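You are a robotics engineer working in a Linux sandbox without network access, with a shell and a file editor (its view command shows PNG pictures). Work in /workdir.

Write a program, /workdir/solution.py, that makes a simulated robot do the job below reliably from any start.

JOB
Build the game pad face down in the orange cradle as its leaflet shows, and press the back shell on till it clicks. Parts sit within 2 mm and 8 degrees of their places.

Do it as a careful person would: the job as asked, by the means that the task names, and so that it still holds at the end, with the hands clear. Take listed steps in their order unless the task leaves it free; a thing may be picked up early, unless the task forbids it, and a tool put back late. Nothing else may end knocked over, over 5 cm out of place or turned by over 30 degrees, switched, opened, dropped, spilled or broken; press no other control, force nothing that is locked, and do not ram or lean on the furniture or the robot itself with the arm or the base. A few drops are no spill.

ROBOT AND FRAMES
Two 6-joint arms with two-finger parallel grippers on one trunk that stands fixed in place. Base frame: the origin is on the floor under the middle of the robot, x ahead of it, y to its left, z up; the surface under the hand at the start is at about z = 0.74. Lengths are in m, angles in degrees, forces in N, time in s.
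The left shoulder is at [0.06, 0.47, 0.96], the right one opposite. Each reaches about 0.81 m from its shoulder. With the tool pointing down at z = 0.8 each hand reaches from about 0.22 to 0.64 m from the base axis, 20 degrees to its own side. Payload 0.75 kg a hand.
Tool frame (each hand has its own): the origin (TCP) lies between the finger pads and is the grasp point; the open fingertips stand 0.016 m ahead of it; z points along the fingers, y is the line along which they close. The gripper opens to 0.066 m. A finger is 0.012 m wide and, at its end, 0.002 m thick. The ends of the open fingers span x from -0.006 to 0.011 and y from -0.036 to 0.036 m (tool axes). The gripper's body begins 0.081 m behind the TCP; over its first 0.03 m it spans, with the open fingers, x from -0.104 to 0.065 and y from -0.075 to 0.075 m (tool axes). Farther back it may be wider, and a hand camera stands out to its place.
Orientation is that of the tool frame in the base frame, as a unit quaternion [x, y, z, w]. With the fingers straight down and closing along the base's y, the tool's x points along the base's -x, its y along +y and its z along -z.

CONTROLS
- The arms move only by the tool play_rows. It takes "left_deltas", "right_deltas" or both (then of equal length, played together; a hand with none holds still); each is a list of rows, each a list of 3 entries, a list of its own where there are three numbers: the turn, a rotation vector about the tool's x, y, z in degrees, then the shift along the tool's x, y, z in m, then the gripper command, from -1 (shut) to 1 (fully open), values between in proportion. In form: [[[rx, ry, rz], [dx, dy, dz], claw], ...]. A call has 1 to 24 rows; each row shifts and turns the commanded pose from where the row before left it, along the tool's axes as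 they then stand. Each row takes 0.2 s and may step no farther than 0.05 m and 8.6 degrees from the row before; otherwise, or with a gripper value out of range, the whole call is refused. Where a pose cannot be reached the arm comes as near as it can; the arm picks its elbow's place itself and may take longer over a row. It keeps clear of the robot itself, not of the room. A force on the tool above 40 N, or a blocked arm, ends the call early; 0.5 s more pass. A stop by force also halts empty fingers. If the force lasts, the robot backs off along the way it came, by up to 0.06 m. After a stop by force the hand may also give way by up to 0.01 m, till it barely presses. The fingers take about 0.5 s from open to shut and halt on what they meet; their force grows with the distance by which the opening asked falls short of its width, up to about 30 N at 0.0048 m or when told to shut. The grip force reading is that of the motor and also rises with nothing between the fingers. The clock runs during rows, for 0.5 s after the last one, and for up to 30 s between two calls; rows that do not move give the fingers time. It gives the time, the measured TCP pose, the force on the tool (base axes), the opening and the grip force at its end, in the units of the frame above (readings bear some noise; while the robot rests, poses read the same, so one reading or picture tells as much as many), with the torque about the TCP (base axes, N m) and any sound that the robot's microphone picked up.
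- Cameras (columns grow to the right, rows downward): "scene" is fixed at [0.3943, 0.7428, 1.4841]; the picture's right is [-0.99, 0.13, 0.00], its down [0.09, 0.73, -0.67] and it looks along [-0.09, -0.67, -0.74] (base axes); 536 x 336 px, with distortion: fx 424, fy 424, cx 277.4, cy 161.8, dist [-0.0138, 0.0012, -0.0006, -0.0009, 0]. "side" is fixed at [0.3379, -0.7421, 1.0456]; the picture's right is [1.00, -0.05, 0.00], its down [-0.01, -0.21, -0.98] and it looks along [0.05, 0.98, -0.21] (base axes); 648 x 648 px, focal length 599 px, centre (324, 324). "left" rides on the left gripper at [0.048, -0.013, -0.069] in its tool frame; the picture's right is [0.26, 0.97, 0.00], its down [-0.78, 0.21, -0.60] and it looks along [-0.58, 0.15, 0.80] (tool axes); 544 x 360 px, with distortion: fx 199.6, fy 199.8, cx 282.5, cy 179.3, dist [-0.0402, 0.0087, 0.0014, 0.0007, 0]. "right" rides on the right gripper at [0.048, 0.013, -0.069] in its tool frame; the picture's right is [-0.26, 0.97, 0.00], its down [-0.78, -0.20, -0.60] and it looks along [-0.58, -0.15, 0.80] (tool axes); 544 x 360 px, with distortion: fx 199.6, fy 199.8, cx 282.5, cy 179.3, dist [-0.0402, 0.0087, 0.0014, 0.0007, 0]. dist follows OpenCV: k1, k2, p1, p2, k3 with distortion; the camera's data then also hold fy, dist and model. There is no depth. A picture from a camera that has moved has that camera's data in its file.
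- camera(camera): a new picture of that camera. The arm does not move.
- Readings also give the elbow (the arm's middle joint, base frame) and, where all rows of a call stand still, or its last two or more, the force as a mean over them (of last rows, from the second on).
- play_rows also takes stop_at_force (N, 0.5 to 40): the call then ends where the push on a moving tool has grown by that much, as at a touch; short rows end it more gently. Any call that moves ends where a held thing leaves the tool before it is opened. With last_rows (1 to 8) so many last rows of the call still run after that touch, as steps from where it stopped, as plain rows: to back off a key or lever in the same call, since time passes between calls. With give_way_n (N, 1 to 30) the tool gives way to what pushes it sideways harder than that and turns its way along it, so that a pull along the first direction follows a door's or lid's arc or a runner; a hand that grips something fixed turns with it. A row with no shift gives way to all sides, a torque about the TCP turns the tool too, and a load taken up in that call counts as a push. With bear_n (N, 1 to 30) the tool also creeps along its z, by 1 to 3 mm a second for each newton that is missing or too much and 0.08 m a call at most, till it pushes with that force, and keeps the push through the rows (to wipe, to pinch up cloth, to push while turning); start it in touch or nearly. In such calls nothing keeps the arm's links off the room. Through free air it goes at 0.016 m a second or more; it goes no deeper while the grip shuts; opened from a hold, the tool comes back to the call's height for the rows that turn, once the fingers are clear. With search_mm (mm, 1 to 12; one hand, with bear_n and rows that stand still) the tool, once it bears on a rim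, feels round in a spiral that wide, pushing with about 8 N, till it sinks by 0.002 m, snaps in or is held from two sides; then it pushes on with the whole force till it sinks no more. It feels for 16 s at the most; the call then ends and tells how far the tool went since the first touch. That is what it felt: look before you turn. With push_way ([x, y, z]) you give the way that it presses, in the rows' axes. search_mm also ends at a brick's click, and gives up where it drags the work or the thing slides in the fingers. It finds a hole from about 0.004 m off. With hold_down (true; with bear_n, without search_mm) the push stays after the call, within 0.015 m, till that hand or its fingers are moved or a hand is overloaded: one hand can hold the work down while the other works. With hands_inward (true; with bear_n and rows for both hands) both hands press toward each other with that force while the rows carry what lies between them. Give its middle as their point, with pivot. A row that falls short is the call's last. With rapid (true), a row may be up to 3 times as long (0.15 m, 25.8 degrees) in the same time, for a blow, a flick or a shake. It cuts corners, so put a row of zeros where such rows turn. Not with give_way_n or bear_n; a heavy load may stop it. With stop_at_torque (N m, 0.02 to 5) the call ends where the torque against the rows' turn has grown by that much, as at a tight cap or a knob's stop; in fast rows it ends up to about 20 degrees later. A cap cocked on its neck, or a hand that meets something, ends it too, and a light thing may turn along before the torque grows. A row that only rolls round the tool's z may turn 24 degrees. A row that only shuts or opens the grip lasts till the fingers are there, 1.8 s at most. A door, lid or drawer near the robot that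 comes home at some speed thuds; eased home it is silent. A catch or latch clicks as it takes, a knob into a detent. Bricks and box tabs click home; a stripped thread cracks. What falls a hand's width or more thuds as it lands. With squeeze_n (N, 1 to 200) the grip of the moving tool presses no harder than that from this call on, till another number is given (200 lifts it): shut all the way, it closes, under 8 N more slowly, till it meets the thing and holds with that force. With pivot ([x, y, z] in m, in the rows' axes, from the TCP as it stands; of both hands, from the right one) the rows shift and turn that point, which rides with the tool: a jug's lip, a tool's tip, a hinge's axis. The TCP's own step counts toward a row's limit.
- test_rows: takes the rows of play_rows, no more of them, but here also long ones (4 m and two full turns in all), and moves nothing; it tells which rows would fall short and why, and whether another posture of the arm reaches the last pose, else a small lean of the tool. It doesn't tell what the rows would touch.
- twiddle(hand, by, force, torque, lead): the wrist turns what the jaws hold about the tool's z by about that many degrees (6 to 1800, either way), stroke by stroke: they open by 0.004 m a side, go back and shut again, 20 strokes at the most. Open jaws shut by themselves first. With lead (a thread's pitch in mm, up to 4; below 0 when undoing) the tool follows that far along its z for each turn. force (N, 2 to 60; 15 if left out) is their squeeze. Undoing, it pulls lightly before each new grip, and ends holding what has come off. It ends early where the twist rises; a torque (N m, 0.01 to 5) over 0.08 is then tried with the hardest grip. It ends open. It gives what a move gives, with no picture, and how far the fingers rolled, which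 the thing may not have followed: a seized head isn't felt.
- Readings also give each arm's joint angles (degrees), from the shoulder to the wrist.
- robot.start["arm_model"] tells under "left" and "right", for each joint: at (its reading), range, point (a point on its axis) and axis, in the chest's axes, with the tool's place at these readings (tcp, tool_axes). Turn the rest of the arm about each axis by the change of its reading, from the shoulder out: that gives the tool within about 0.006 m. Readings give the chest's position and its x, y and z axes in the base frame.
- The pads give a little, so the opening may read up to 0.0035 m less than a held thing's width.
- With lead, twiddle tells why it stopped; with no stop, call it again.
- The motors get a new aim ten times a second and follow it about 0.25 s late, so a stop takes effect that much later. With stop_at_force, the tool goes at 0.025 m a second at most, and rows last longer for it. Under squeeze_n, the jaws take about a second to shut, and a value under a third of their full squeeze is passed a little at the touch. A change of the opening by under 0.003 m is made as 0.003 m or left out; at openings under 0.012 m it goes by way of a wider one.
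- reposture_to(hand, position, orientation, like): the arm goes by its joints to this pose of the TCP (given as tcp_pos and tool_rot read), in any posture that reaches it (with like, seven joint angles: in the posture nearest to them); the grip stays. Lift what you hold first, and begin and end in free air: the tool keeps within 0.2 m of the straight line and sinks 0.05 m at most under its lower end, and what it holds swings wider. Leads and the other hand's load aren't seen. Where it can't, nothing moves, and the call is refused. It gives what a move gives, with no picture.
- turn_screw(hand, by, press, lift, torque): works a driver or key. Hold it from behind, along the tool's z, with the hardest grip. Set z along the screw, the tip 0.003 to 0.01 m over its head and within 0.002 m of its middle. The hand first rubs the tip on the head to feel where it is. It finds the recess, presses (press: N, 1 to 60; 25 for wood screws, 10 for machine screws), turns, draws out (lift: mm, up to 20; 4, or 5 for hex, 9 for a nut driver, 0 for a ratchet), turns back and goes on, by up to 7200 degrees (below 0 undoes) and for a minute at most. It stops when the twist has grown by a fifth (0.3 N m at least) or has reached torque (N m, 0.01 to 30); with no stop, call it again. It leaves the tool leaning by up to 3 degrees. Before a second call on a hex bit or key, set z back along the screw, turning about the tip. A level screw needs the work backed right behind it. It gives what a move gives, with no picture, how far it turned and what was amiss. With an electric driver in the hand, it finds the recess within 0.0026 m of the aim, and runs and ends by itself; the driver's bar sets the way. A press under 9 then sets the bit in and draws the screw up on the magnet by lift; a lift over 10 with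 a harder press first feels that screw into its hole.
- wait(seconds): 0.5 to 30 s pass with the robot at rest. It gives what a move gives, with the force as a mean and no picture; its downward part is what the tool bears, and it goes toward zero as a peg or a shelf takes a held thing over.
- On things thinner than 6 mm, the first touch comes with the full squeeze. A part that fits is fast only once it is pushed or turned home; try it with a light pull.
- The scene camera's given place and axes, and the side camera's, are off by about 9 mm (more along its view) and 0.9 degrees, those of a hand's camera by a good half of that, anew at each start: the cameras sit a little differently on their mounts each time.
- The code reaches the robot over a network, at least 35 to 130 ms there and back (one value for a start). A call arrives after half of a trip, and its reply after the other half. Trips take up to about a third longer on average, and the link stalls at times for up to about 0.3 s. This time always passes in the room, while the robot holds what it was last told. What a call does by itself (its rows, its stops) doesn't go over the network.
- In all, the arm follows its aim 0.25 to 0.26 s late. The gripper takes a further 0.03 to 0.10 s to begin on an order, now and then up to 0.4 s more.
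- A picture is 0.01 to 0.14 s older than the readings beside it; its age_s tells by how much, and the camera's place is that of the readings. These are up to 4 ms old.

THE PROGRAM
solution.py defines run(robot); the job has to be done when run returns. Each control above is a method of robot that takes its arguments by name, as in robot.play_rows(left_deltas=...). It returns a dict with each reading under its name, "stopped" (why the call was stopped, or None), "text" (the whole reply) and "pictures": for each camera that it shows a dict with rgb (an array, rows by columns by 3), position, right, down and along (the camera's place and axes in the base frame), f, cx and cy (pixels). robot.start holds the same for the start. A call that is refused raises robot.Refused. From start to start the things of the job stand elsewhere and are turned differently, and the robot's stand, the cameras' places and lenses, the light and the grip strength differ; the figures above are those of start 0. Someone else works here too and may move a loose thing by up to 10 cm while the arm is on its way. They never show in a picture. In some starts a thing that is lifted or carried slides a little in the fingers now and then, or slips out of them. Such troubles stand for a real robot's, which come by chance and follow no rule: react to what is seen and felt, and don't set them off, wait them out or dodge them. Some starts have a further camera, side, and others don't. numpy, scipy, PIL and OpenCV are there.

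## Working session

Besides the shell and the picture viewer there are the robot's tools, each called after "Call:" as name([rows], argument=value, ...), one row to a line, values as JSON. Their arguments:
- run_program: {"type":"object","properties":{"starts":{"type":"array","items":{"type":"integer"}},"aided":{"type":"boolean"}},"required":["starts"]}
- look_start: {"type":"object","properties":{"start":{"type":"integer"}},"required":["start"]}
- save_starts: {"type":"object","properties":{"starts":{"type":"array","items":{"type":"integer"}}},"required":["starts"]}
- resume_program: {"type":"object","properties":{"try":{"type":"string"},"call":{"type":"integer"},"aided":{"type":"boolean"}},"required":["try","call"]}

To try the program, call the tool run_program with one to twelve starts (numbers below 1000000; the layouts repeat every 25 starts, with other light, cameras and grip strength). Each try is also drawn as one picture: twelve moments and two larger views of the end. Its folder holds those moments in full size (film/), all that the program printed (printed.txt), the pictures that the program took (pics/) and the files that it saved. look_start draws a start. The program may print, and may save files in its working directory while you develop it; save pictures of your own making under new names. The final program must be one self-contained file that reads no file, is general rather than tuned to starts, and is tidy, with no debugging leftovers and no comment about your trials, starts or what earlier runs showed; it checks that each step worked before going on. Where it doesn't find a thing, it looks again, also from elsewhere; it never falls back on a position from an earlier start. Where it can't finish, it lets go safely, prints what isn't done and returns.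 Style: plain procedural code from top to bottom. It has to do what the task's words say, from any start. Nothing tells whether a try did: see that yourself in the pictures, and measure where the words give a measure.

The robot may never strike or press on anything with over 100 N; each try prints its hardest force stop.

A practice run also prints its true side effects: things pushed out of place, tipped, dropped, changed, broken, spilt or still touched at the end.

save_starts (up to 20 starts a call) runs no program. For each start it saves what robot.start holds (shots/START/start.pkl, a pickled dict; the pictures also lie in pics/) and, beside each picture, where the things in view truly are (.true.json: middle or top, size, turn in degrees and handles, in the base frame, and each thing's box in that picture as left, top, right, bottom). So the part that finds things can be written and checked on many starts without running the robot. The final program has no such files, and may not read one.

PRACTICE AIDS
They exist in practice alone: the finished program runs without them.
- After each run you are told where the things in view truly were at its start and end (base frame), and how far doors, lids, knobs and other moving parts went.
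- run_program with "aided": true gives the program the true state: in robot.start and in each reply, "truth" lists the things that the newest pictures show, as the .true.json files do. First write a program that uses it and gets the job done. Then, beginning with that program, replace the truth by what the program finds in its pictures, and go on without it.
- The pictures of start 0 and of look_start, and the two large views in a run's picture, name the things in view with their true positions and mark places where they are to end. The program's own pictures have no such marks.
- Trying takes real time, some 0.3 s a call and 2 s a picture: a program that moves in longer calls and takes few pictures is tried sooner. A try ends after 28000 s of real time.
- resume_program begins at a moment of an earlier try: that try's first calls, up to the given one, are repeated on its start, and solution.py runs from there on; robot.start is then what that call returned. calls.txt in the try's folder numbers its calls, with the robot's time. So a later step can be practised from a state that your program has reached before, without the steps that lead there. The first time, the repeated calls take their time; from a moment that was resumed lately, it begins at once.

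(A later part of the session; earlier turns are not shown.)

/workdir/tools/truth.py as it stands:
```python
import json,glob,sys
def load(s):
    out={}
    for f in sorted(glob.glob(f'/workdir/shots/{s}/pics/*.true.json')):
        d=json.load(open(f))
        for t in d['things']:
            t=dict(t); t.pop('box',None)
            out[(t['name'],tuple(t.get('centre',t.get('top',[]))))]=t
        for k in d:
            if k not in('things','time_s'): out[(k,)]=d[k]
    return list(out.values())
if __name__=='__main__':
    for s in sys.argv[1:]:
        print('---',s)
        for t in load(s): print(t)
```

View /workdir/runs/004_start18/film.png

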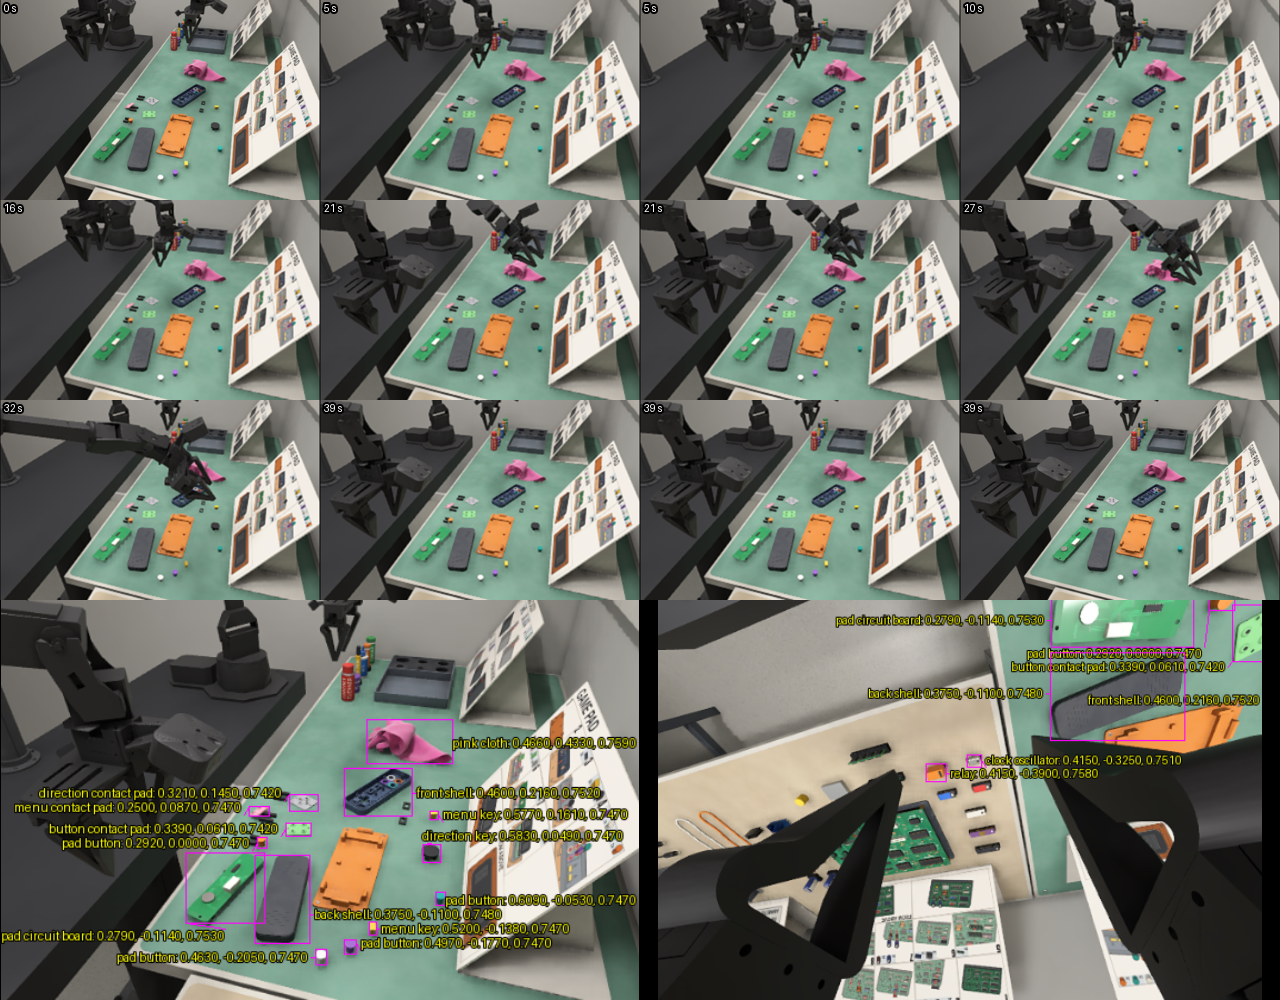

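```bash
cd /workdir && cat > tools/mont.py <<'E'
import sys,cv2,numpy as np,glob,os
# usage: mont.py out cols scale [rot] [crop=x0,y0,x1,y1] files...
out,cols,sc=sys.argv[1],int(sys.argv[2]),float(sys.argv[3]); fs=sys.argv[4:]
rot=False;crop=None;gam=1
while fs[0]=='rot' or '=' in fs[0]:
    a=fs.pop(0)
    if a=='rot': rot=True
    elif a.startswith('crop='): crop=list(map(int,a[5:].split(',')))
    elif a.startswith('gam='): gam=float(a[4:])
ims=[]
for f in fs:
    im=cv2.imread(f)
    if crop: im=im[crop[1]:crop[3],crop[0]:crop[2]]
    if rot: im=im[::-1,::-1]
    if gam!=1: im=(255*(im/255.)**gam).astype(np.uint8)
    im=cv2.resize(im,None,fx=sc,fy=sc,interpolation=cv2.INTER_CUBIC if sc>=1 else cv2.INTER_AREA)
    cv2.putText(im,os.path.basename(f)[:-4],(3,14),0,0.5,(0,255,255),1)
    ims.append(im)
H=max(i.shape[0] for i in ims);W=max(i.shape[1] for i in ims)
ims=[np.pad(i,((0,H-i.shape[0]),(0,W-i.shape[1]),(0,0))) for i in ims]
while len(ims)%cols: ims.append(ims[0]*0)
cv2.imwrite(out,np.vstack([np.hstack(ims[i:i+cols]) for i in range(0,len(ims),cols)]))
E
cd runs/004_start18/pics; python3 /workdir/tools/mont.py /workdir/v/a.png 3 1 rot 04[7]*.png 05*.png 06*.png 07*.png
```

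```text
(no output)
```

View /workdir/v/a.png

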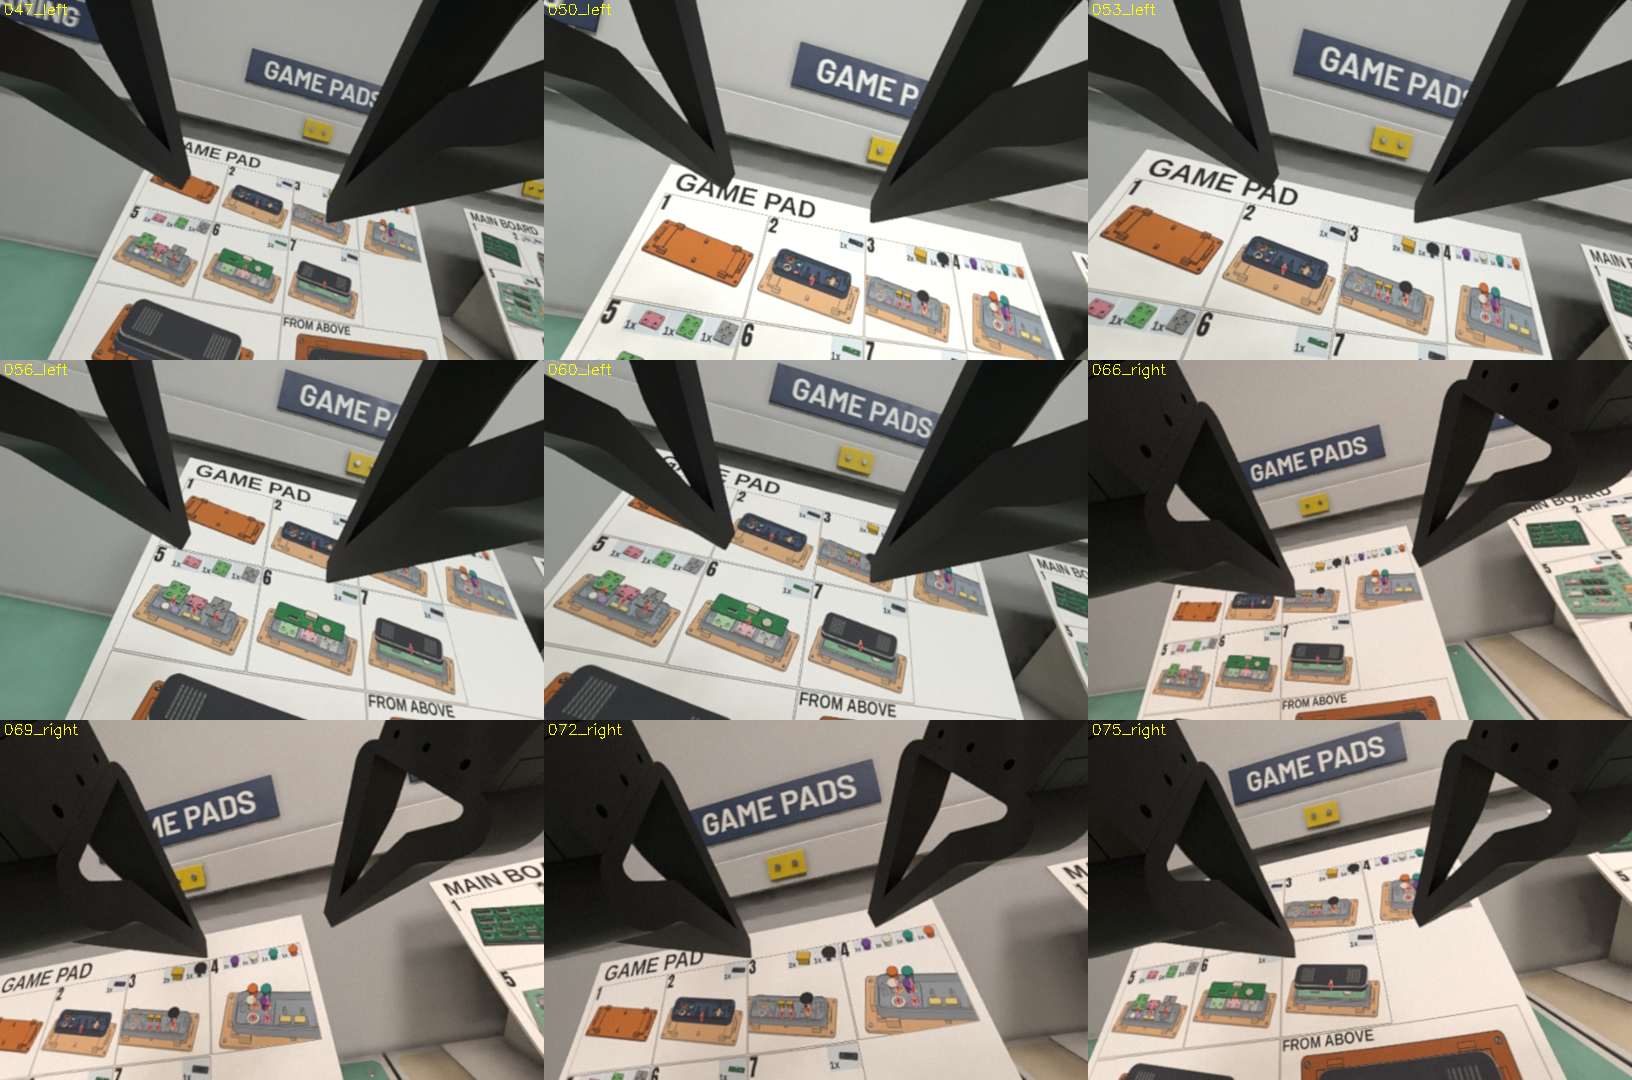

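```bash
cd /workdir && python3 - <<'E'
import pickle,numpy as np,cv2
from scipy.spatial.transform import Rotation as Rot
for s in list(range(0,30,4))+[18]:
    d=pickle.load(open(f'/workdir/shots/{s}/start.pkl','rb'))
    for h in('left','right'):
        p=d['pictures'][h];R=Rot.from_quat(d[h+'_tool_rot']).as_matrix()
        print(s,h,np.round(R.T@(p['position']-d[h+'_tcp_pos'])*1000,1),np.round(R.T@p['right'],3),np.round(R.T@p['along'],3),p['f'],p['fy'],p['cx'],p['cy'],p['dist'])
ims=[]
for s in range(12):
    d=pickle.load(open(f'/workdir/shots/{s+8}/start.pkl','rb'))
    ims.append(cv2.resize(d['pictures']['left']['rgb'][:,:,::-1],None,fx=.7,fy=.7,interpolation=cv2.INTER_AREA))
cv2.imwrite('v/b.png',np.vstack([np.hstack(ims[i*4:i*4+4]) for i in range(3)]))
P='runs/004_start18/pics/'
a=cv2.imread(P+'053_left.png')[::-1,::-1][200:360,130:460]
b=cv2.imread(P+'060_left.png')[::-1,::-1][175:335,0:390]
c=cv2.imread(P+'072_right.png')[::-1,::-1][200:330,110:440]
ims=[cv2.resize(x,(1400,int(1400*x.shape[0]/x.shape[1])),interpolation=cv2.INTER_CUBIC) for x in (a,b)]
cv2.imwrite('v/a.png',np.vstack(ims))
E
```

```text
0 left [ 48.4 -12.9 -68.6] [ 0.257  0.966 -0.002] [-0.576  0.155  0.803] 199.6 199.8 282.5 179.3 [-0.0402  0.0087  0.0014  0.0007  0.    ]
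0 right [ 48.9  13.7 -68.3] [-0.255  0.967 -0.001] [-0.577 -0.151  0.803] 199.6 199.8 282.5 179.3 [-0.0402  0.0087  0.0014  0.0007  0.    ]
4 left [ 48.  -12.6 -69.2] [ 0.255  0.967 -0.   ] [-0.576  0.152  0.803] 199.6 199.8 282.5 179.3 [-0.0402  0.0087  0.0014  0.0007  0.    ]
4 right [ 48.8  13.7 -68.3] [-0.258  0.966 -0.002] [-0.577 -0.152  0.802] 199.6 199.8 282.5 179.3 [-0.0402  0.0087  0.0014  0.0007  0.    ]
8 left [ 48.1 -12.8 -69.1] [0.255 0.967 0.001] [-0.577  0.152  0.803] 199.6 199.8 282.5 179.3 [-0.0402  0.0087  0.0014  0.0007  0.    ]
8 right [ 48.9  13.8 -68.3] [-0.257  0.966  0.002] [-0.576 -0.154  0.803] 199.6 199.8 282.5 179.3 [-0.0402  0.0087  0.0014  0.0007  0.    ]
12 left [ 48.5 -12.7 -68.8] [ 0.254  0.967 -0.   ] [-0.578  0.152  0.802] 199.6 199.8 282.5 179.3 [-0.0402  0.0087  0.0014  0.0007  0.    ]
12 right [ 49.   13.3 -68. ] [-0.258  0.966 -0.   ] [-0.576 -0.153  0.803] 199.6 199.8 282.5 179.3 [-0.0402  0.0087  0.0014  0.0007  0.    ]
16 left [ 48.6 -12.5 -69. ] [0.256 0.967 0.003] [-0.579  0.151  0.801] 199.6 199.8 282.5 179.3 [-0.0402  0.0087  0.0014  0.0007  0.    ]
16 right [ 48.9  13.6 -68.5] [-0.256  0.967  0.   ] [-0.58  -0.153  0.8  ] 199.6 199.8 282.5 179.3 [-0.0402  0.0087  0.0014  0.0007  0.    ]
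20 left [ 48.5 -13.  -68.8] [ 0.255  0.967 -0.001] [-0.577  0.153  0.802] 199.6 199.8 282.5 179.3 [-0.0402  0.0087  0.0014  0.0007  0.    ]
20 right [ 49.2  13.5 -68. ] [-0.256  0.967 -0.001] [-0.578 -0.152  0.802] 199.6 199.8 282.5 179.3 [-0.0402  0.0087  0.0014  0.0007  0.    ]
24 left [ 48.2 -13.2 -68.7] [ 0.258  0.966 -0.001] [-0.577  0.155  0.802] 199.6 199.8 282.5 179.3 [-0.0402  0.0087  0.0014  0.0007  0.    ]
24 right [ 49.   13.6 -68.2] [-0.257  0.966 -0.002] [-0.577 -0.152  0.803] 199.6 199.8 282.5 179.3 [-0.0402  0.0087  0.0014  0.0007  0.    ]
28 left [ 48.3 -12.6 -69.1] [0.256 0.967 0.001] [-0.578  0.152  0.802] 199.6 199.8 282.5 179.3 [-0.0402  0.0087  0.0014  0.0007  0.    ]
28 right [ 49.1  13.5 -68.2] [-0.257  0.966 -0.002] [-0.578 -0.152  0.802] 199.6 199.8 282.5 179.3 [-0.0402  0.0087  0.0014  0.0007  0.    ]
18 left [ 48.3 -12.8 -68.9] [0.256 0.967 0.   ] [-0.579  0.153  0.801] 199.6 199.8 282.5 179.3 [-0.0402  0.0087  0.0014  0.0007  0.    ]
18 right [ 49.   13.9 -68.3] [-0.257  0.966  0.002] [-0.576 -0.155  0.802] 199.6 199.8 282.5 179.3 [-0.0402  0.0087  0.0014  0.0007  0.    ]
```

View /workdir/v/a.png

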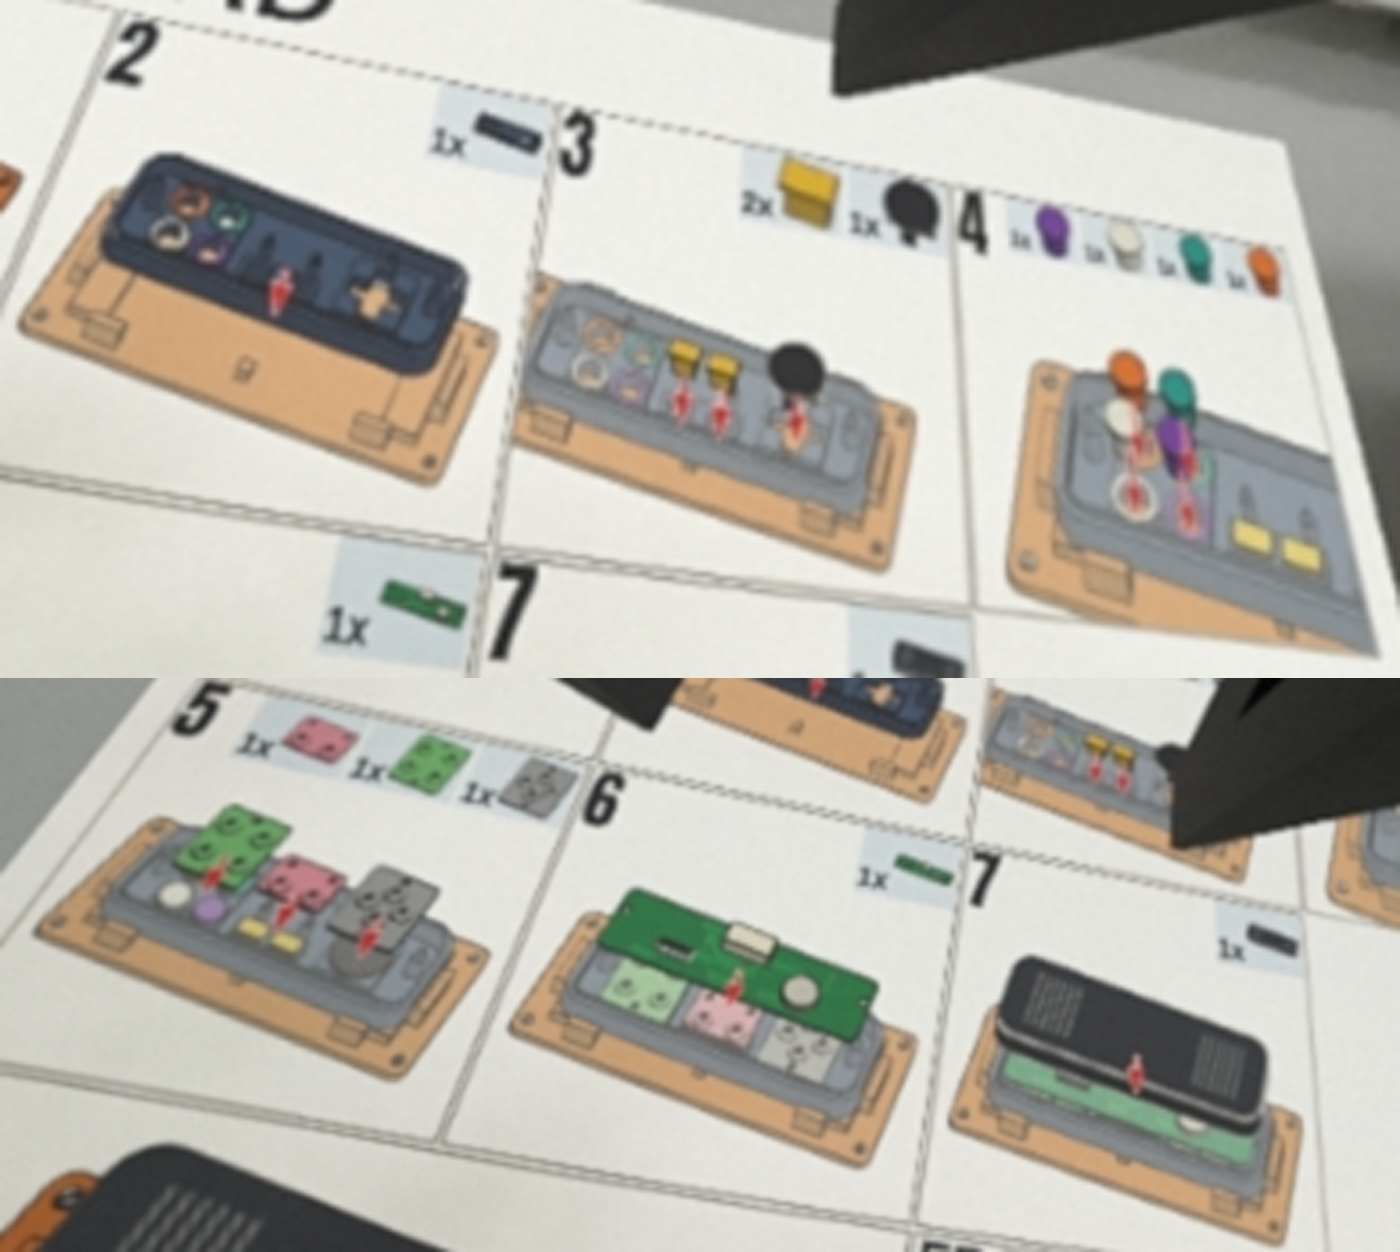

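View /workdir/v/b.png

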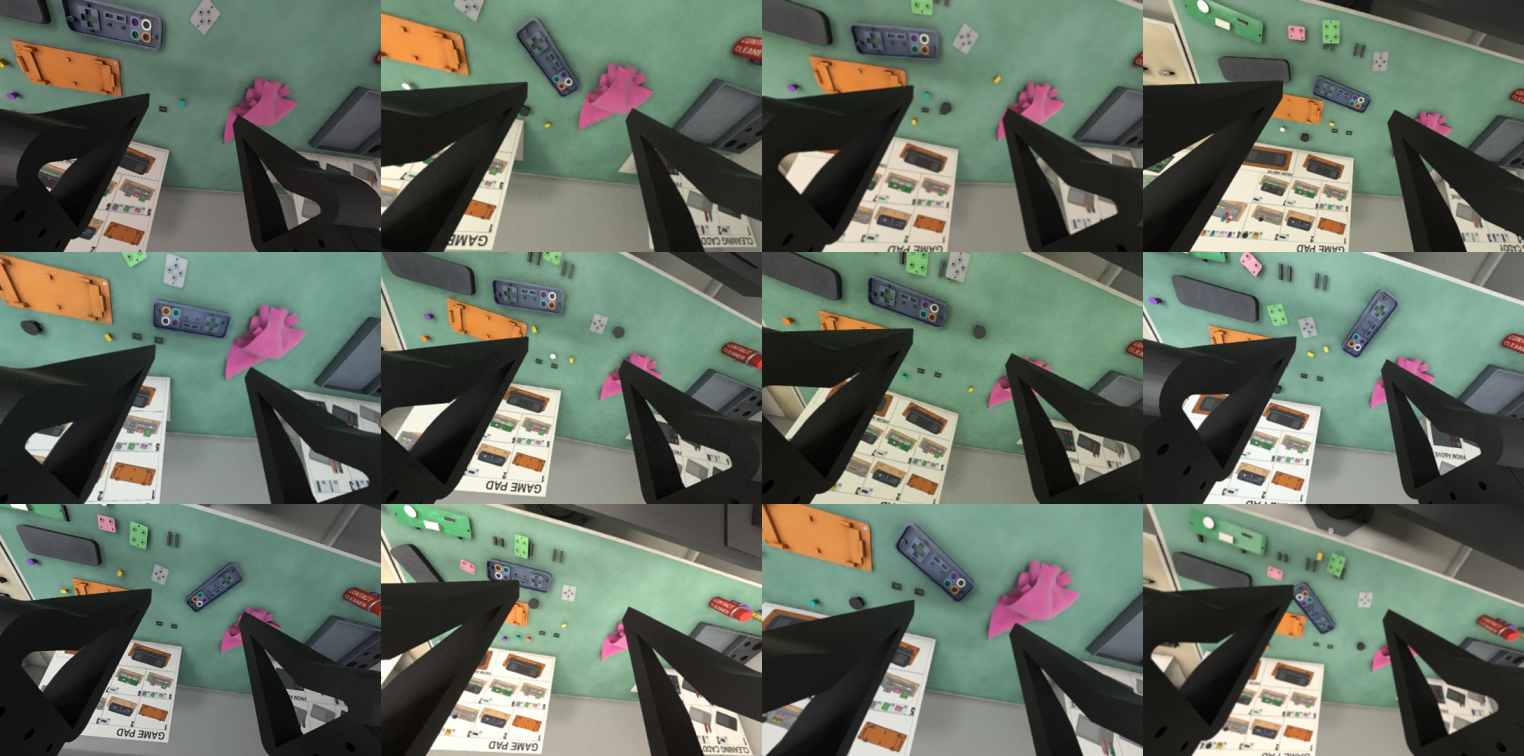

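```bash
cd /workdir && python3 - <<'E'
import pickle,numpy as np,cv2,sys
sys.path.insert(0,'tools')
from truth import load
def ortho(p,z,x0=.15,x1=.75,y0=-.45,y1=.45,res=.001):
    X,Y=np.meshgrid(np.arange(x1,x0,-res),np.arange(y1,y0,-res),indexing='ij')
    P=np.stack([X,Y,0*X+z],-1)-p['position']
    u=P@p['right']/(P@p['along'])*p['f']+p['cx'];v=P@p['down']/(P@p['along'])*p['f']+p['cy']
    return cv2.remap(p['rgb'],u.astype('f4'),v.astype('f4'),cv2.INTER_LINEAR)
for s in range(25):
    d=pickle.load(open(f'/workdir/shots/{s}/start.pkl','rb'))
    o=ortho(d['pictures']['scene'],.746,x1=.62)
    h=cv2.cvtColor(o,cv2.COLOR_RGB2HSV)
    m=((h[...,0]<20)&(h[...,0]>5)&(h[...,1]>110)).astype('u1')
    n,l,st,c=cv2.connectedComponentsWithStats(m);i=1+st[1:,4].argmax()
    (cx,cy),(w,hh),a=cv2.minAreaRect(np.argwhere(l==i)[:,::-1].astype('f4'))
    if w<hh: w,hh,a=hh,w,a-90
    C=np.array([.62-cy/1000,.45-cx/1000])
    D=lambda p:(np.hypot(p[0]-.06,p[1]-.47),np.hypot(p[0]-.06,p[1]+.47))
    T=[t for t in load(s) if any(k in t['name'] for k in('shell','key','pad'))]
    far=[(t['name'][:8],t['centre'][:2],round(min(D(t['centre'])),3)) for t in T if min(D(t['centre']))>.65]
    print(s,'cradle',C.round(3),int(w),int(hh),round(-a),np.round(D(C),3),'shell',np.round(D([t for t in T if t['name']=='front shell'][0]['centre']),2),str(far).replace('np.float64',''))
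E
```

```text
0 cradle [0.487 0.023] 209 85 1 [0.618 0.652] shell [0.46 0.68] [('pad butt', [0.576, -0.074], (0.65)), ('menu key', [0.542, -0.032], (0.651))]
1 cradle [ 0.45  -0.059] 201 90 1 [0.657 0.567] shell [0.49 0.63] [('menu key', [0.557, 0.007], (0.679))]
2 cradle [ 0.447 -0.043] 147 80 -6 [0.643 0.576] shell [0.53 0.62] [('pad butt', [0.571, -0.028], (0.676))]
3 cradle [0.517 0.076] 198 84 0 [0.603 0.711] shell [0.49 0.74] [('directio', [0.592, -0.025], (0.694)), ('pad butt', [0.612, 0.033], (0.704))]
4 cradle [ 0.507 -0.056] 210 86 1 [0.691 0.609] shell [0.49 0.75] [('pad butt', [0.605, -0.05], (0.688)), ('menu key', [0.628, 0.13], (0.662))]
5 cradle [0.503 0.058] 231 85 0 [0.605 0.689] shell [0.51 0.66] [('pad butt', [0.588, -0.01], (0.7)), ('pad butt', [0.62, -0.046], (0.702))]
6 cradle [ 0.451 -0.068] 207 84 1 [0.665 0.561] shell [0.53 0.85] [('menu key', [0.537, -0.003], (0.668))]
7 cradle [ 0.464 -0.175] 197 84 1 [0.761 0.5  ] shell [0.43 0.69] []
8 cradle [0.468 0.023] 191 80 0 [0.605 0.64 ] shell [0.45 0.67] []
9 cradle [ 0.472 -0.068] 210 86 0 [0.678 0.575] shell [0.45 0.78] [('pad butt', [0.577, 0.045], (0.669))]
10 cradle [0.46  0.026] 211 86 0 [0.598 0.637] shell [0.46 0.67] []
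11 cradle [ 0.45  -0.063] 205 83 0 [0.66  0.564] shell [0.51 0.65] [('directio', [0.563, -0.011], (0.681))]
12 cradle [0.47  0.052] 208 84 0 [0.586 0.664] shell [0.43 0.87] [('directio', [0.541, -0.029], (0.653))]
13 cradle [0.458 0.062] 161 85 0 [0.57  0.665] shell [0.45 0.67] []
14 cradle [ 0.47  -0.078] 196 83 0 [0.685 0.567] shell [0.52 0.59] [('pad butt', [0.551, 0.041], (0.652))]
15 cradle [ 0.512 -0.029] 198 83 0 [0.674 0.632] shell [0.38 0.82] [('directio', [0.638, 0.055], (0.712)), ('pad butt', [0.662, -0.095], (0.709)), ('pad butt', [0.625, -0.123], (0.663)), ('pad butt', [0.657, -0.18], (0.664))]
16 cradle [ 0.522 -0.101] 209 85 -1 [0.735 0.591] shell [0.46 0.74] [('directio', [0.617, -0.079], (0.681))]
17 cradle [ 0.46  -0.027] 218 94 1 [0.638 0.596] shell [0.54 0.56] [('pad butt', [0.554, 0.041], (0.654)), ('pad butt', [0.555, 0.004], (0.68)), ('pad butt', [0.57, -0.041], (0.666))]
18 cradle [ 0.474 -0.026] 200 81 -1 [0.647 0.607] shell [0.47 0.79] [('directio', [0.583, 0.049], (0.671)), ('pad butt', [0.609, -0.053], (0.689))]
19 cradle [ 0.518 -0.101] 205 83 0 [0.733 0.588] shell [0.6  0.61] [('pad butt', [0.613, -0.128], (0.65))]
20 cradle [ 0.52  -0.033] 211 87 0 [0.682 0.634] shell [0.52 0.65] [('directio', [0.609, -0.013], (0.714))]
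21 cradle [ 0.51  -0.049] 191 82 1 [0.687 0.616] shell [0.52 0.77] [('pad butt', [0.602, -0.042], (0.691)), ('pad butt', [0.633, -0.091], (0.687)), ('menu key', [0.622, -0.128], (0.658))]
22 cradle [ 0.468 -0.113] 203 96 0 [0.711 0.543] shell [0.59 0.54] []
23 cradle [ 0.518 -0.01 ] 200 82 0 [0.664 0.649] shell [0.44 0.86] [('pad butt', [0.577, -0.032], (0.678))]
24 cradle [ 0.519 -0.049] 207 83 1 [0.693 0.622] shell [0.57 0.62] [('pad butt', [0.598, -0.029], (0.696)), ('pad butt', [0.614, 0.02], (0.714))]
```

```bash
cd /workdir && mkdir -p src exp
cat > src/a_kin.py <<'E'
import cv2
import numpy as np
from scipy.spatial.transform import Rotation

MM = 0.001
TABLE_Z = 0.74
HANDS = ("left", "right")


# ---------------------------------------------------------------- poses

def rot(axis, degrees):
    c, s = np.cos(np.radians(degrees)), np.sin(np.radians(degrees))
    i, j = {"x": (1, 2), "y": (2, 0), "z": (0, 1)}[axis]
    pose = np.eye(4)
    pose[i, i], pose[i, j], pose[j, i], pose[j, j] = c, -s, s, c
    return pose


def shift(x, y, z):
    pose = np.eye(4)
    pose[:3, 3] = x, y, z
    return pose


def make_pose(axes, origin):
    pose = np.eye(4)
    pose[:3, :3], pose[:3, 3] = axes, origin
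    return pose


def inverse(pose):
    return make_pose(pose[:3, :3].T, -pose[:3, :3].T @ pose[:3, 3])


def apply(pose, points):
    return np.asarray(points) @ pose[:3, :3].T + pose[:3, 3]


def from_twist(twist):
    """Pose of a rotation vector (radians) followed by a translation."""
    return make_pose(cv2.Rodrigues(np.array(twist[:3], float))[0], twist[3:])


def to_twist(pose):
    return np.r_[Rotation.from_matrix(pose[:3, :3]).as_rotvec(), pose[:3, 3]]


def norm(vector):
    return float(np.linalg.norm(vector))


def wrap(degrees, period=360.0):
    return (degrees + period / 2) % period - period / 2


def yaw_of(pose):
    return float(np.degrees(np.arctan2(pose[1, 0], pose[0, 0])))


def tilt_of(pose):
    return float(np.degrees(np.arccos(np.clip(pose[2, 2], -1, 1))))


def angle_between(a, b):
    return float(np.degrees(np.arccos(np.clip((np.sum(a[:3, :3] * b[:3, :3]) - 1) / 2, -1, 1))))


# ---------------------------------------------------------------- arm kinematics

SHOULDER = {"left": np.array([0.06, 0.47, 0.96]), "right": np.array([0.06, -0.47, 0.96])}
MIRROR = {"left": np.array([-1, 1, 1, -1, 1, -1]), "right": np.ones(6)}
UPPER_ARM, FOREARM, HAND_LENGTH, UPPER_ARM_BEND = 0.3059, 0.3, 0.2, 11.23
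JOINT_LOW = np.array([-175.0, -104.0, 14.5, -175.0, -105.0, -175.0])
JOINT_HIGH = np.array([175.0, 70.0, 178.0, 175.0, 126.0, 175.0])


def forward(hand, q):
    """Tool pose for the six moving joints (degrees, signs as on the right arm)."""
    upper, fore = np.radians(q[1] + UPPER_ARM_BEND), np.radians(q[1] + q[2])
    wrist = shift(UPPER_ARM * np.sin(upper) + FOREARM * np.sin(fore), 0,
                  UPPER_ARM * np.cos(upper) + FOREARM * np.cos(fore))
    return (shift(*SHOULDER[hand]) @ rot("z", q[0]) @ wrist @ rot("y", q[1] + q[2]) @ rot("z", q[3])
            @ rot("y", q[4]) @ rot("z", q[5]) @ shift(0, 0, HAND_LENGTH))


def joints_for(hand, pose):
    """Joint angles (elbow up) that give a tool pose, or None if it is too far away."""
    wrist = pose[:3, 3] - HAND_LENGTH * pose[:3, 2] - SHOULDER[hand]
    cosine = (wrist @ wrist - UPPER_ARM ** 2 - FOREARM ** 2) / (2 * UPPER_ARM * FOREARM)
    if abs(cosine) > 1:
        return None
    bend = np.arccos(cosine)
    upper = (np.arctan2(np.hypot(wrist[0], wrist[1]), wrist[2])
             - np.arctan2(FOREARM * np.sin(bend), UPPER_ARM + FOREARM * cosine))
    waist = np.degrees(np.arctan2(wrist[1], wrist[0]))
    shoulder, elbow = np.degrees(upper) - UPPER_ARM_BEND, np.degrees(bend) + UPPER_ARM_BEND
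    m = (rot("z", waist) @ rot("y", shoulder + elbow))[:3, :3].T @ pose[:3, :3]
    wrist_angles = np.arctan2(m[1, 2], m[0, 2]), np.arccos(np.clip(m[2, 2], -1, 1)), np.arctan2(m[2, 1], -m[2, 0])
    return np.r_[waist, shoulder, elbow, np.degrees(wrist_angles)]

E
cat > exp/base.py <<'E'
import pickle
CMD={};CLAW={'left':1,'right':1};LAST={};LOG=[]
def read(r,h): return make_pose(Rotation.from_quat(r[h+'_tool_rot']).as_matrix(),r[h+'_tcp_pos'])
def init(robot):
    LAST['r']=robot.start
    for h in HANDS: CMD[h]=read(robot.start,h)
def ok(h,T,m=2):
    q=joints_for(h,T)
    return q is not None and np.all(q>JOINT_LOW+m) and np.all(q<JOINT_HIGH-m) and q[4]>15 and abs(q[3])<80 and q[2]>25
def play(robot,h,poses,**kw):
    rows=[];c=CMD[h]
    for T in poses:
        t=to_twist(inverse(c)@T);rows.append([np.degrees(t[:3]).tolist(),t[3:].tolist(),CLAW[h]]);c=T
    for i in range(0,len(rows),24):
        r=robot.play_rows(**{h+'_deltas':rows[i:i+24]},**kw)
        if r['stopped']: print('STOPPED',r['stopped'])
    CMD[h]=c;LAST['r']=r
    LOG.append(dict(kind='move',hand=h,cmd=c,r={k:v for k,v in r.items() if k not in('pictures','truth')}))
    return r
def go(robot,h,T,**kw):
    A=CMD[h];qa,qb=joints_for(h,A),joints_for(h,T)
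    n=1
    while True:
        P=[make_pose(forward(h,qa+(qb-qa)*s)[:3,:3],A[:3,3]+(T[:3,3]-A[:3,3])*s) for s in np.linspace(0,1,n+1)]
        if all(angle_between(a,b)<8.5 and norm(a[:3,3]-b[:3,3])<.045 for a,b in zip(P,P[1:])): break
        n+=1
    return play(robot,h,P[1:],**kw)
def grip(robot,h,w,**kw):
    CLAW[h]=float(np.clip(w/.033-1,-1,1));return play(robot,h,[CMD[h]],**kw)
def snap(robot,c,tag=''):
    r=robot.camera(camera=c)
    LOG.append(dict(kind='pic',cam=c,tag=tag,pic=r['pictures'][c],truth=r.get('truth'),cmd=CMD.get(c),r={k:v for k,v in LAST['r'].items() if k not in('pictures','truth')}))
    return r
def save(): pickle.dump(LOG,open('log.pkl','wb'))
DOWN=rot('y',180)
PARK={'left':shift(.3,.38,1.0)@DOWN,'right':shift(.3,-.38,1.0)@DOWN}
E
cat > exp/e1.py <<'E'
def run(robot):
    init(robot)
    T=[t for t in robot.start['truth'] if any(k in t['name'] for k in('shell','key','pad'))]
    go(robot,'left',PARK['left']);go(robot,'right',PARK['right'])
    snap(robot,'scene');snap(robot,'side')
    T.append(dict(name='cradle',centre=[.45,-.06,.75],size=[.2,.08,.02],foot_top_z=[.74,.76]))
    rng=np.random.default_rng(0)
    for h in HANDS:
        go(robot,h,shift(.45,.15 if h=='left' else -.1,.82)@DOWN)
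        for w in(.066,.05,.035,.02,.01,0,.066):
            grip(robot,h,w);snap(robot,h,'fingers')
        for t in T:
            c=np.array(t['centre'])
            if (c[1]>0)!=(h=='left'): continue
            big=t['size'][0]>.1
            n={'front shell':20,'cradle':14,'pad button':3}.get(t['name'],8 if big else 6)
            views=[]
            for k in range(3000):
                yaw=rng.uniform(-180,180);lean=rng.uniform(-40,15)
                if k<1500 and any(abs(wrap(yaw-v[2]))<250/n for v in views): continue
                R=rot('z',yaw)@rot('y',lean)@DOWN
                aim=np.array([c[0],c[1]+(rng.uniform(-.06,.06) if big else 0),max(t['foot_top_z'][1],.757)+.016])
                X=shift(*aim)@rot('z',yaw)@shift(.012 if big else -.004,0,0)@rot('y',lean)@DOWN@shift(0,0,-.016)
                if ok(h,X,4) and ok(h,shift(0,0,.04)@X): views.append((joints_for(h,X)[5],X,yaw))
                if len(views)==n:break
            views.sort(key=lambda v:v[0],reverse=bool(joints_for(h,CMD[h])[5]>0))
            if not views: print('none',t['name']);continue
            go(robot,h,shift(0,0,.04)@views[0][1])
            for _,X,_ in views:
                go(robot,h,X);robot.wait(seconds=.5);snap(robot,h,t['name'])
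            go(robot,h,shift(0,0,.04)@CMD[h])
        go(robot,h,PARK[h])
    save()
E
cat src/a_kin.py exp/base.py exp/e1.py > solution.py
python3 - <<'E'
import pickle
from solution import *
for s in range(3):
  d=pickle.load(open(f'shots/{s}/start.pkl','rb'))
  for h in HANDS:
    q=np.delete(d['arm_model'][h]['at'],2)*MIRROR[h]
    print((forward(h,q)[:3,3]-d[h+'_tcp_pos']).round(4),(joints_for(h,read(d,h))-q).round(2))
E
```

```text
[-0.0001 -0.0001 -0.0003] [ 0.02 -0.02 -0.03  0.    0.    0.03]
[-0.      0.0001 -0.0003] [-0.   -0.03 -0.01 -0.01  0.01  0.05]
[ 0.     -0.0001 -0.0001] [ 0.01  0.   -0.03 -0.01  0.05  0.01]
[-0.0001 -0.0004 -0.0001] [ 0.08  0.11 -0.19 -0.15  0.1   0.09]
[ 0.0001 -0.0002 -0.0001] [-0.02 -0.03  0.01  0.05  0.03 -0.01]
[-0.0002 -0.0003 -0.0001] [ 0.06  0.08 -0.14 -0.12  0.07  0.  ]
```

Call:
run_program(starts=[1], aided=true)

```text
start 1: the program ran to its end; ended at 352 s after 359 calls; force stops 1, the hardest at 53 N; side effects: none; picture: runs/005_start1/film.png
truly, at the start (base frame, m): front shell middle [0.358, 0.082, 0.752], turned -96.0 degrees; direction key middle [0.479, 0.237, 0.747], turned -80.0 degrees; pad button middle [0.227, -0.079, 0.747], turned 67.0 degrees; pad button middle [0.455, 0.12, 0.747], turned -156.0 degrees; pad button middle [0.354, -0.24, 0.747], turned 46.0 degrees; pad button middle [0.513, -0.125, 0.747], turned -52.0 degrees; menu key middle [0.323, 0.219, 0.747], turned 103.0 degrees; menu key middle [0.557, 0.007, 0.747], turned 53.0 degrees; direction contact pad middle [0.263, 0.099, 0.75], turned -70.0 degrees; button contact pad middle [0.279, 0.027, 0.75], turned -87.0 degrees; menu contact pad middle [0.247, -0.031, 0.742], turned -111.0 degrees; pad circuit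 board middle [0.265, -0.186, 0.753], turned -73.0 degrees; back shell middle [0.358, -0.111, 0.748], turned 88.0 degrees; pink cloth middle [0.466, 0.383, 0.759], its own corners [[0.438, 0.345, 0.741], [0.393, 0.415, 0.76], [0.396, 0.358, 0.757], [0.597, 0.32, 0.757]], 23% lying open; leaflet middle [0.729, 0.019, 0.873], turned -77.0 degrees; clock oscillator middle [0.415, -0.375, 0.751], turned -90.0 degrees
truly, at the end (base frame, m): front shell middle [0.401, 0.086, 0.752], turned -129.0 degrees; direction key middle [0.479, 0.237, 0.747], turned -80.0 degrees; pad button middle [0.227, -0.079, 0.747], turned 67.0 degrees; pad button middle [0.491, 0.092, 0.748], turned -103.0 degrees; pad button middle [0.354, -0.24, 0.747], turned 46.0 degrees; pad button middle [0.513, -0.125, 0.747], turned -52.0 degrees; menu key middle [0.323, 0.219, 0.747], turned 103.0 degrees; menu key middle [0.557, 0.007, 0.747], turned 53.0 degrees; direction contact pad middle [0.263, 0.099, 0.75], turned -70.0 degrees; button contact pad middle [0.273, 0.029, 0.75], turned -117.0 degrees; menu contact pad middle [0.247, -0.031, 0.742], turned -111.0 degrees; pad circuit board middle [0.265, -0.186, 0.753], turned -73.0 degrees; back shell middle [0.334, -0.109, 0.748], turned 110.0 degrees; pink cloth middle [0.466, 0.383, 0.759], its own corners [[0.438, 0.345, 0.741], [0.393, 0.415, 0.76], [0.396, 0.358, 0.757], [0.597, 0.32, 0.757]], 23% lying open; clock oscillator middle [0.415, -0.375, 0.751], turned -90.0 degrees; relay middle [0.415, -0.44, 0.758], turned -90.0 degrees
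STOPPED stopped in row 6 (right hand): the force on the tool passed its limit at 53 N (the readings are from after the stop); the commanded pose is now the measured one
```

```bash
cd /workdir && python3 - <<'E'
import pickle,numpy as np,cv2
from solution import *
L=pickle.load(open('runs/005_start1/log.pkl','rb'))
P=[l for l in L if l['kind']=='pic']
import os;os.makedirs('v/r5',exist_ok=True)
last=None
for i,l in enumerate(P):
    cv2.imwrite(f'v/r5/{i:03d}.png',l['pic']['rgb'][:,:,::-1])
    if l['cam'] in HANDS:
        e=(read(l['r'],l['cam'])[:3,3]-l['cmd'][:3,3])*1000
        if l['tag']!=last: print('\n',i,l['cam'],l['tag'],end=' ')
        last=l['tag'];print(e.round().astype(int),end='')
E
python3 tools/mont.py v/a.png 5 0.6 v/r5/00[2-9].png v/r5/01*.png v/r5/02[0-6].png
```

```text
 2 left fingers [0 2 1][0 2 1][0 2 1][0 2 1][0 2 1][0 2 1][0 2 1]
 9 left front shell [ 5 -1  6][1 4 1][2 2 1][1 1 0][ 1  0 -6][1 2 0][ 2  1 -8][ 3  1 -6][ 2  2 -7][-1  2  0][ 0  0 -8][ 3  4 -9][ 5  3 -2][2 3 0][ 0  0 -8][ 1  1 -7][ 3  2 -6][ 0  0 -5][2 2 0][ 0  0 -9]
 29 left direction key [ 3 -3  6][ 1  1 -6][ 1  1 -5][0 2 2][0 2 1][-1 -2 -6]
 35 left pad button [ 3 -3  5][ 3  3 -8][ 3 -2  5]
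 38 left menu key [ 6 -2  6][ 5 -4  5][4 0 0][0 1 2][ 1 -1 -3][ 2 -1 -2][ 5 -1  6][ -2   0 -15][0 0 0][ -3   0 -15][-2  0 -2][ 0 -1 -1]
 50 left direction contact pad [ 5 -2  7][ 5 -3  4][ 4  2 -5][ 2  0 -5][15  4  1][3 1 0]
 56 left button contact pad [-10  -3 -10][-11   0 -24][-11  -1 -14][ -8  -1 -22][ -2   1 -12][-10  -2 -17]
 62 right fingers [-1  0  1][-1  1  1][-1  1  1][-1  2  1][-1  1  1][0 1 1][0 1 1]
 69 right pad button [ 3  4 12][0 2 4][ 2 -1 10][-1  2 10][0 2 4][-1  0  9][ 0  4 12][-3  4  6][-5  3 -4]
 78 right menu contact pad [ 3  3 13][-1  0 -1][ 2 -1  1][ 4 -1  2][ 2 -1 10][ 5 -8 11]
 84 right pad circuit board [60 26 -2][ 79  37 -17][ 89  38 -24][ 74  38 -13][ 62  27 -12][ 62  27 -13][50 21 -4][ 80  43 -16]
 92 right back shell [ 53  56 -18][ 36  49 -29][ 33  56 -20][ 24  68 -24][ 31  61 -23][ 29  69 -22][ 34  90 -30][ 37  88 -23]
 100 right cradle [  8  43 -24][  8  -7 -22][ 19   0 -23][ 18 -58 -21][ 33 -79 -24][ -1  -5 -23][  6 -31 -18][ 16 -42 -19][  3 -28 -14][  6 -30 -15][  5 -31 -14][  4 -31 -24][ 11 -32 -17][  0 -23 -26]
```

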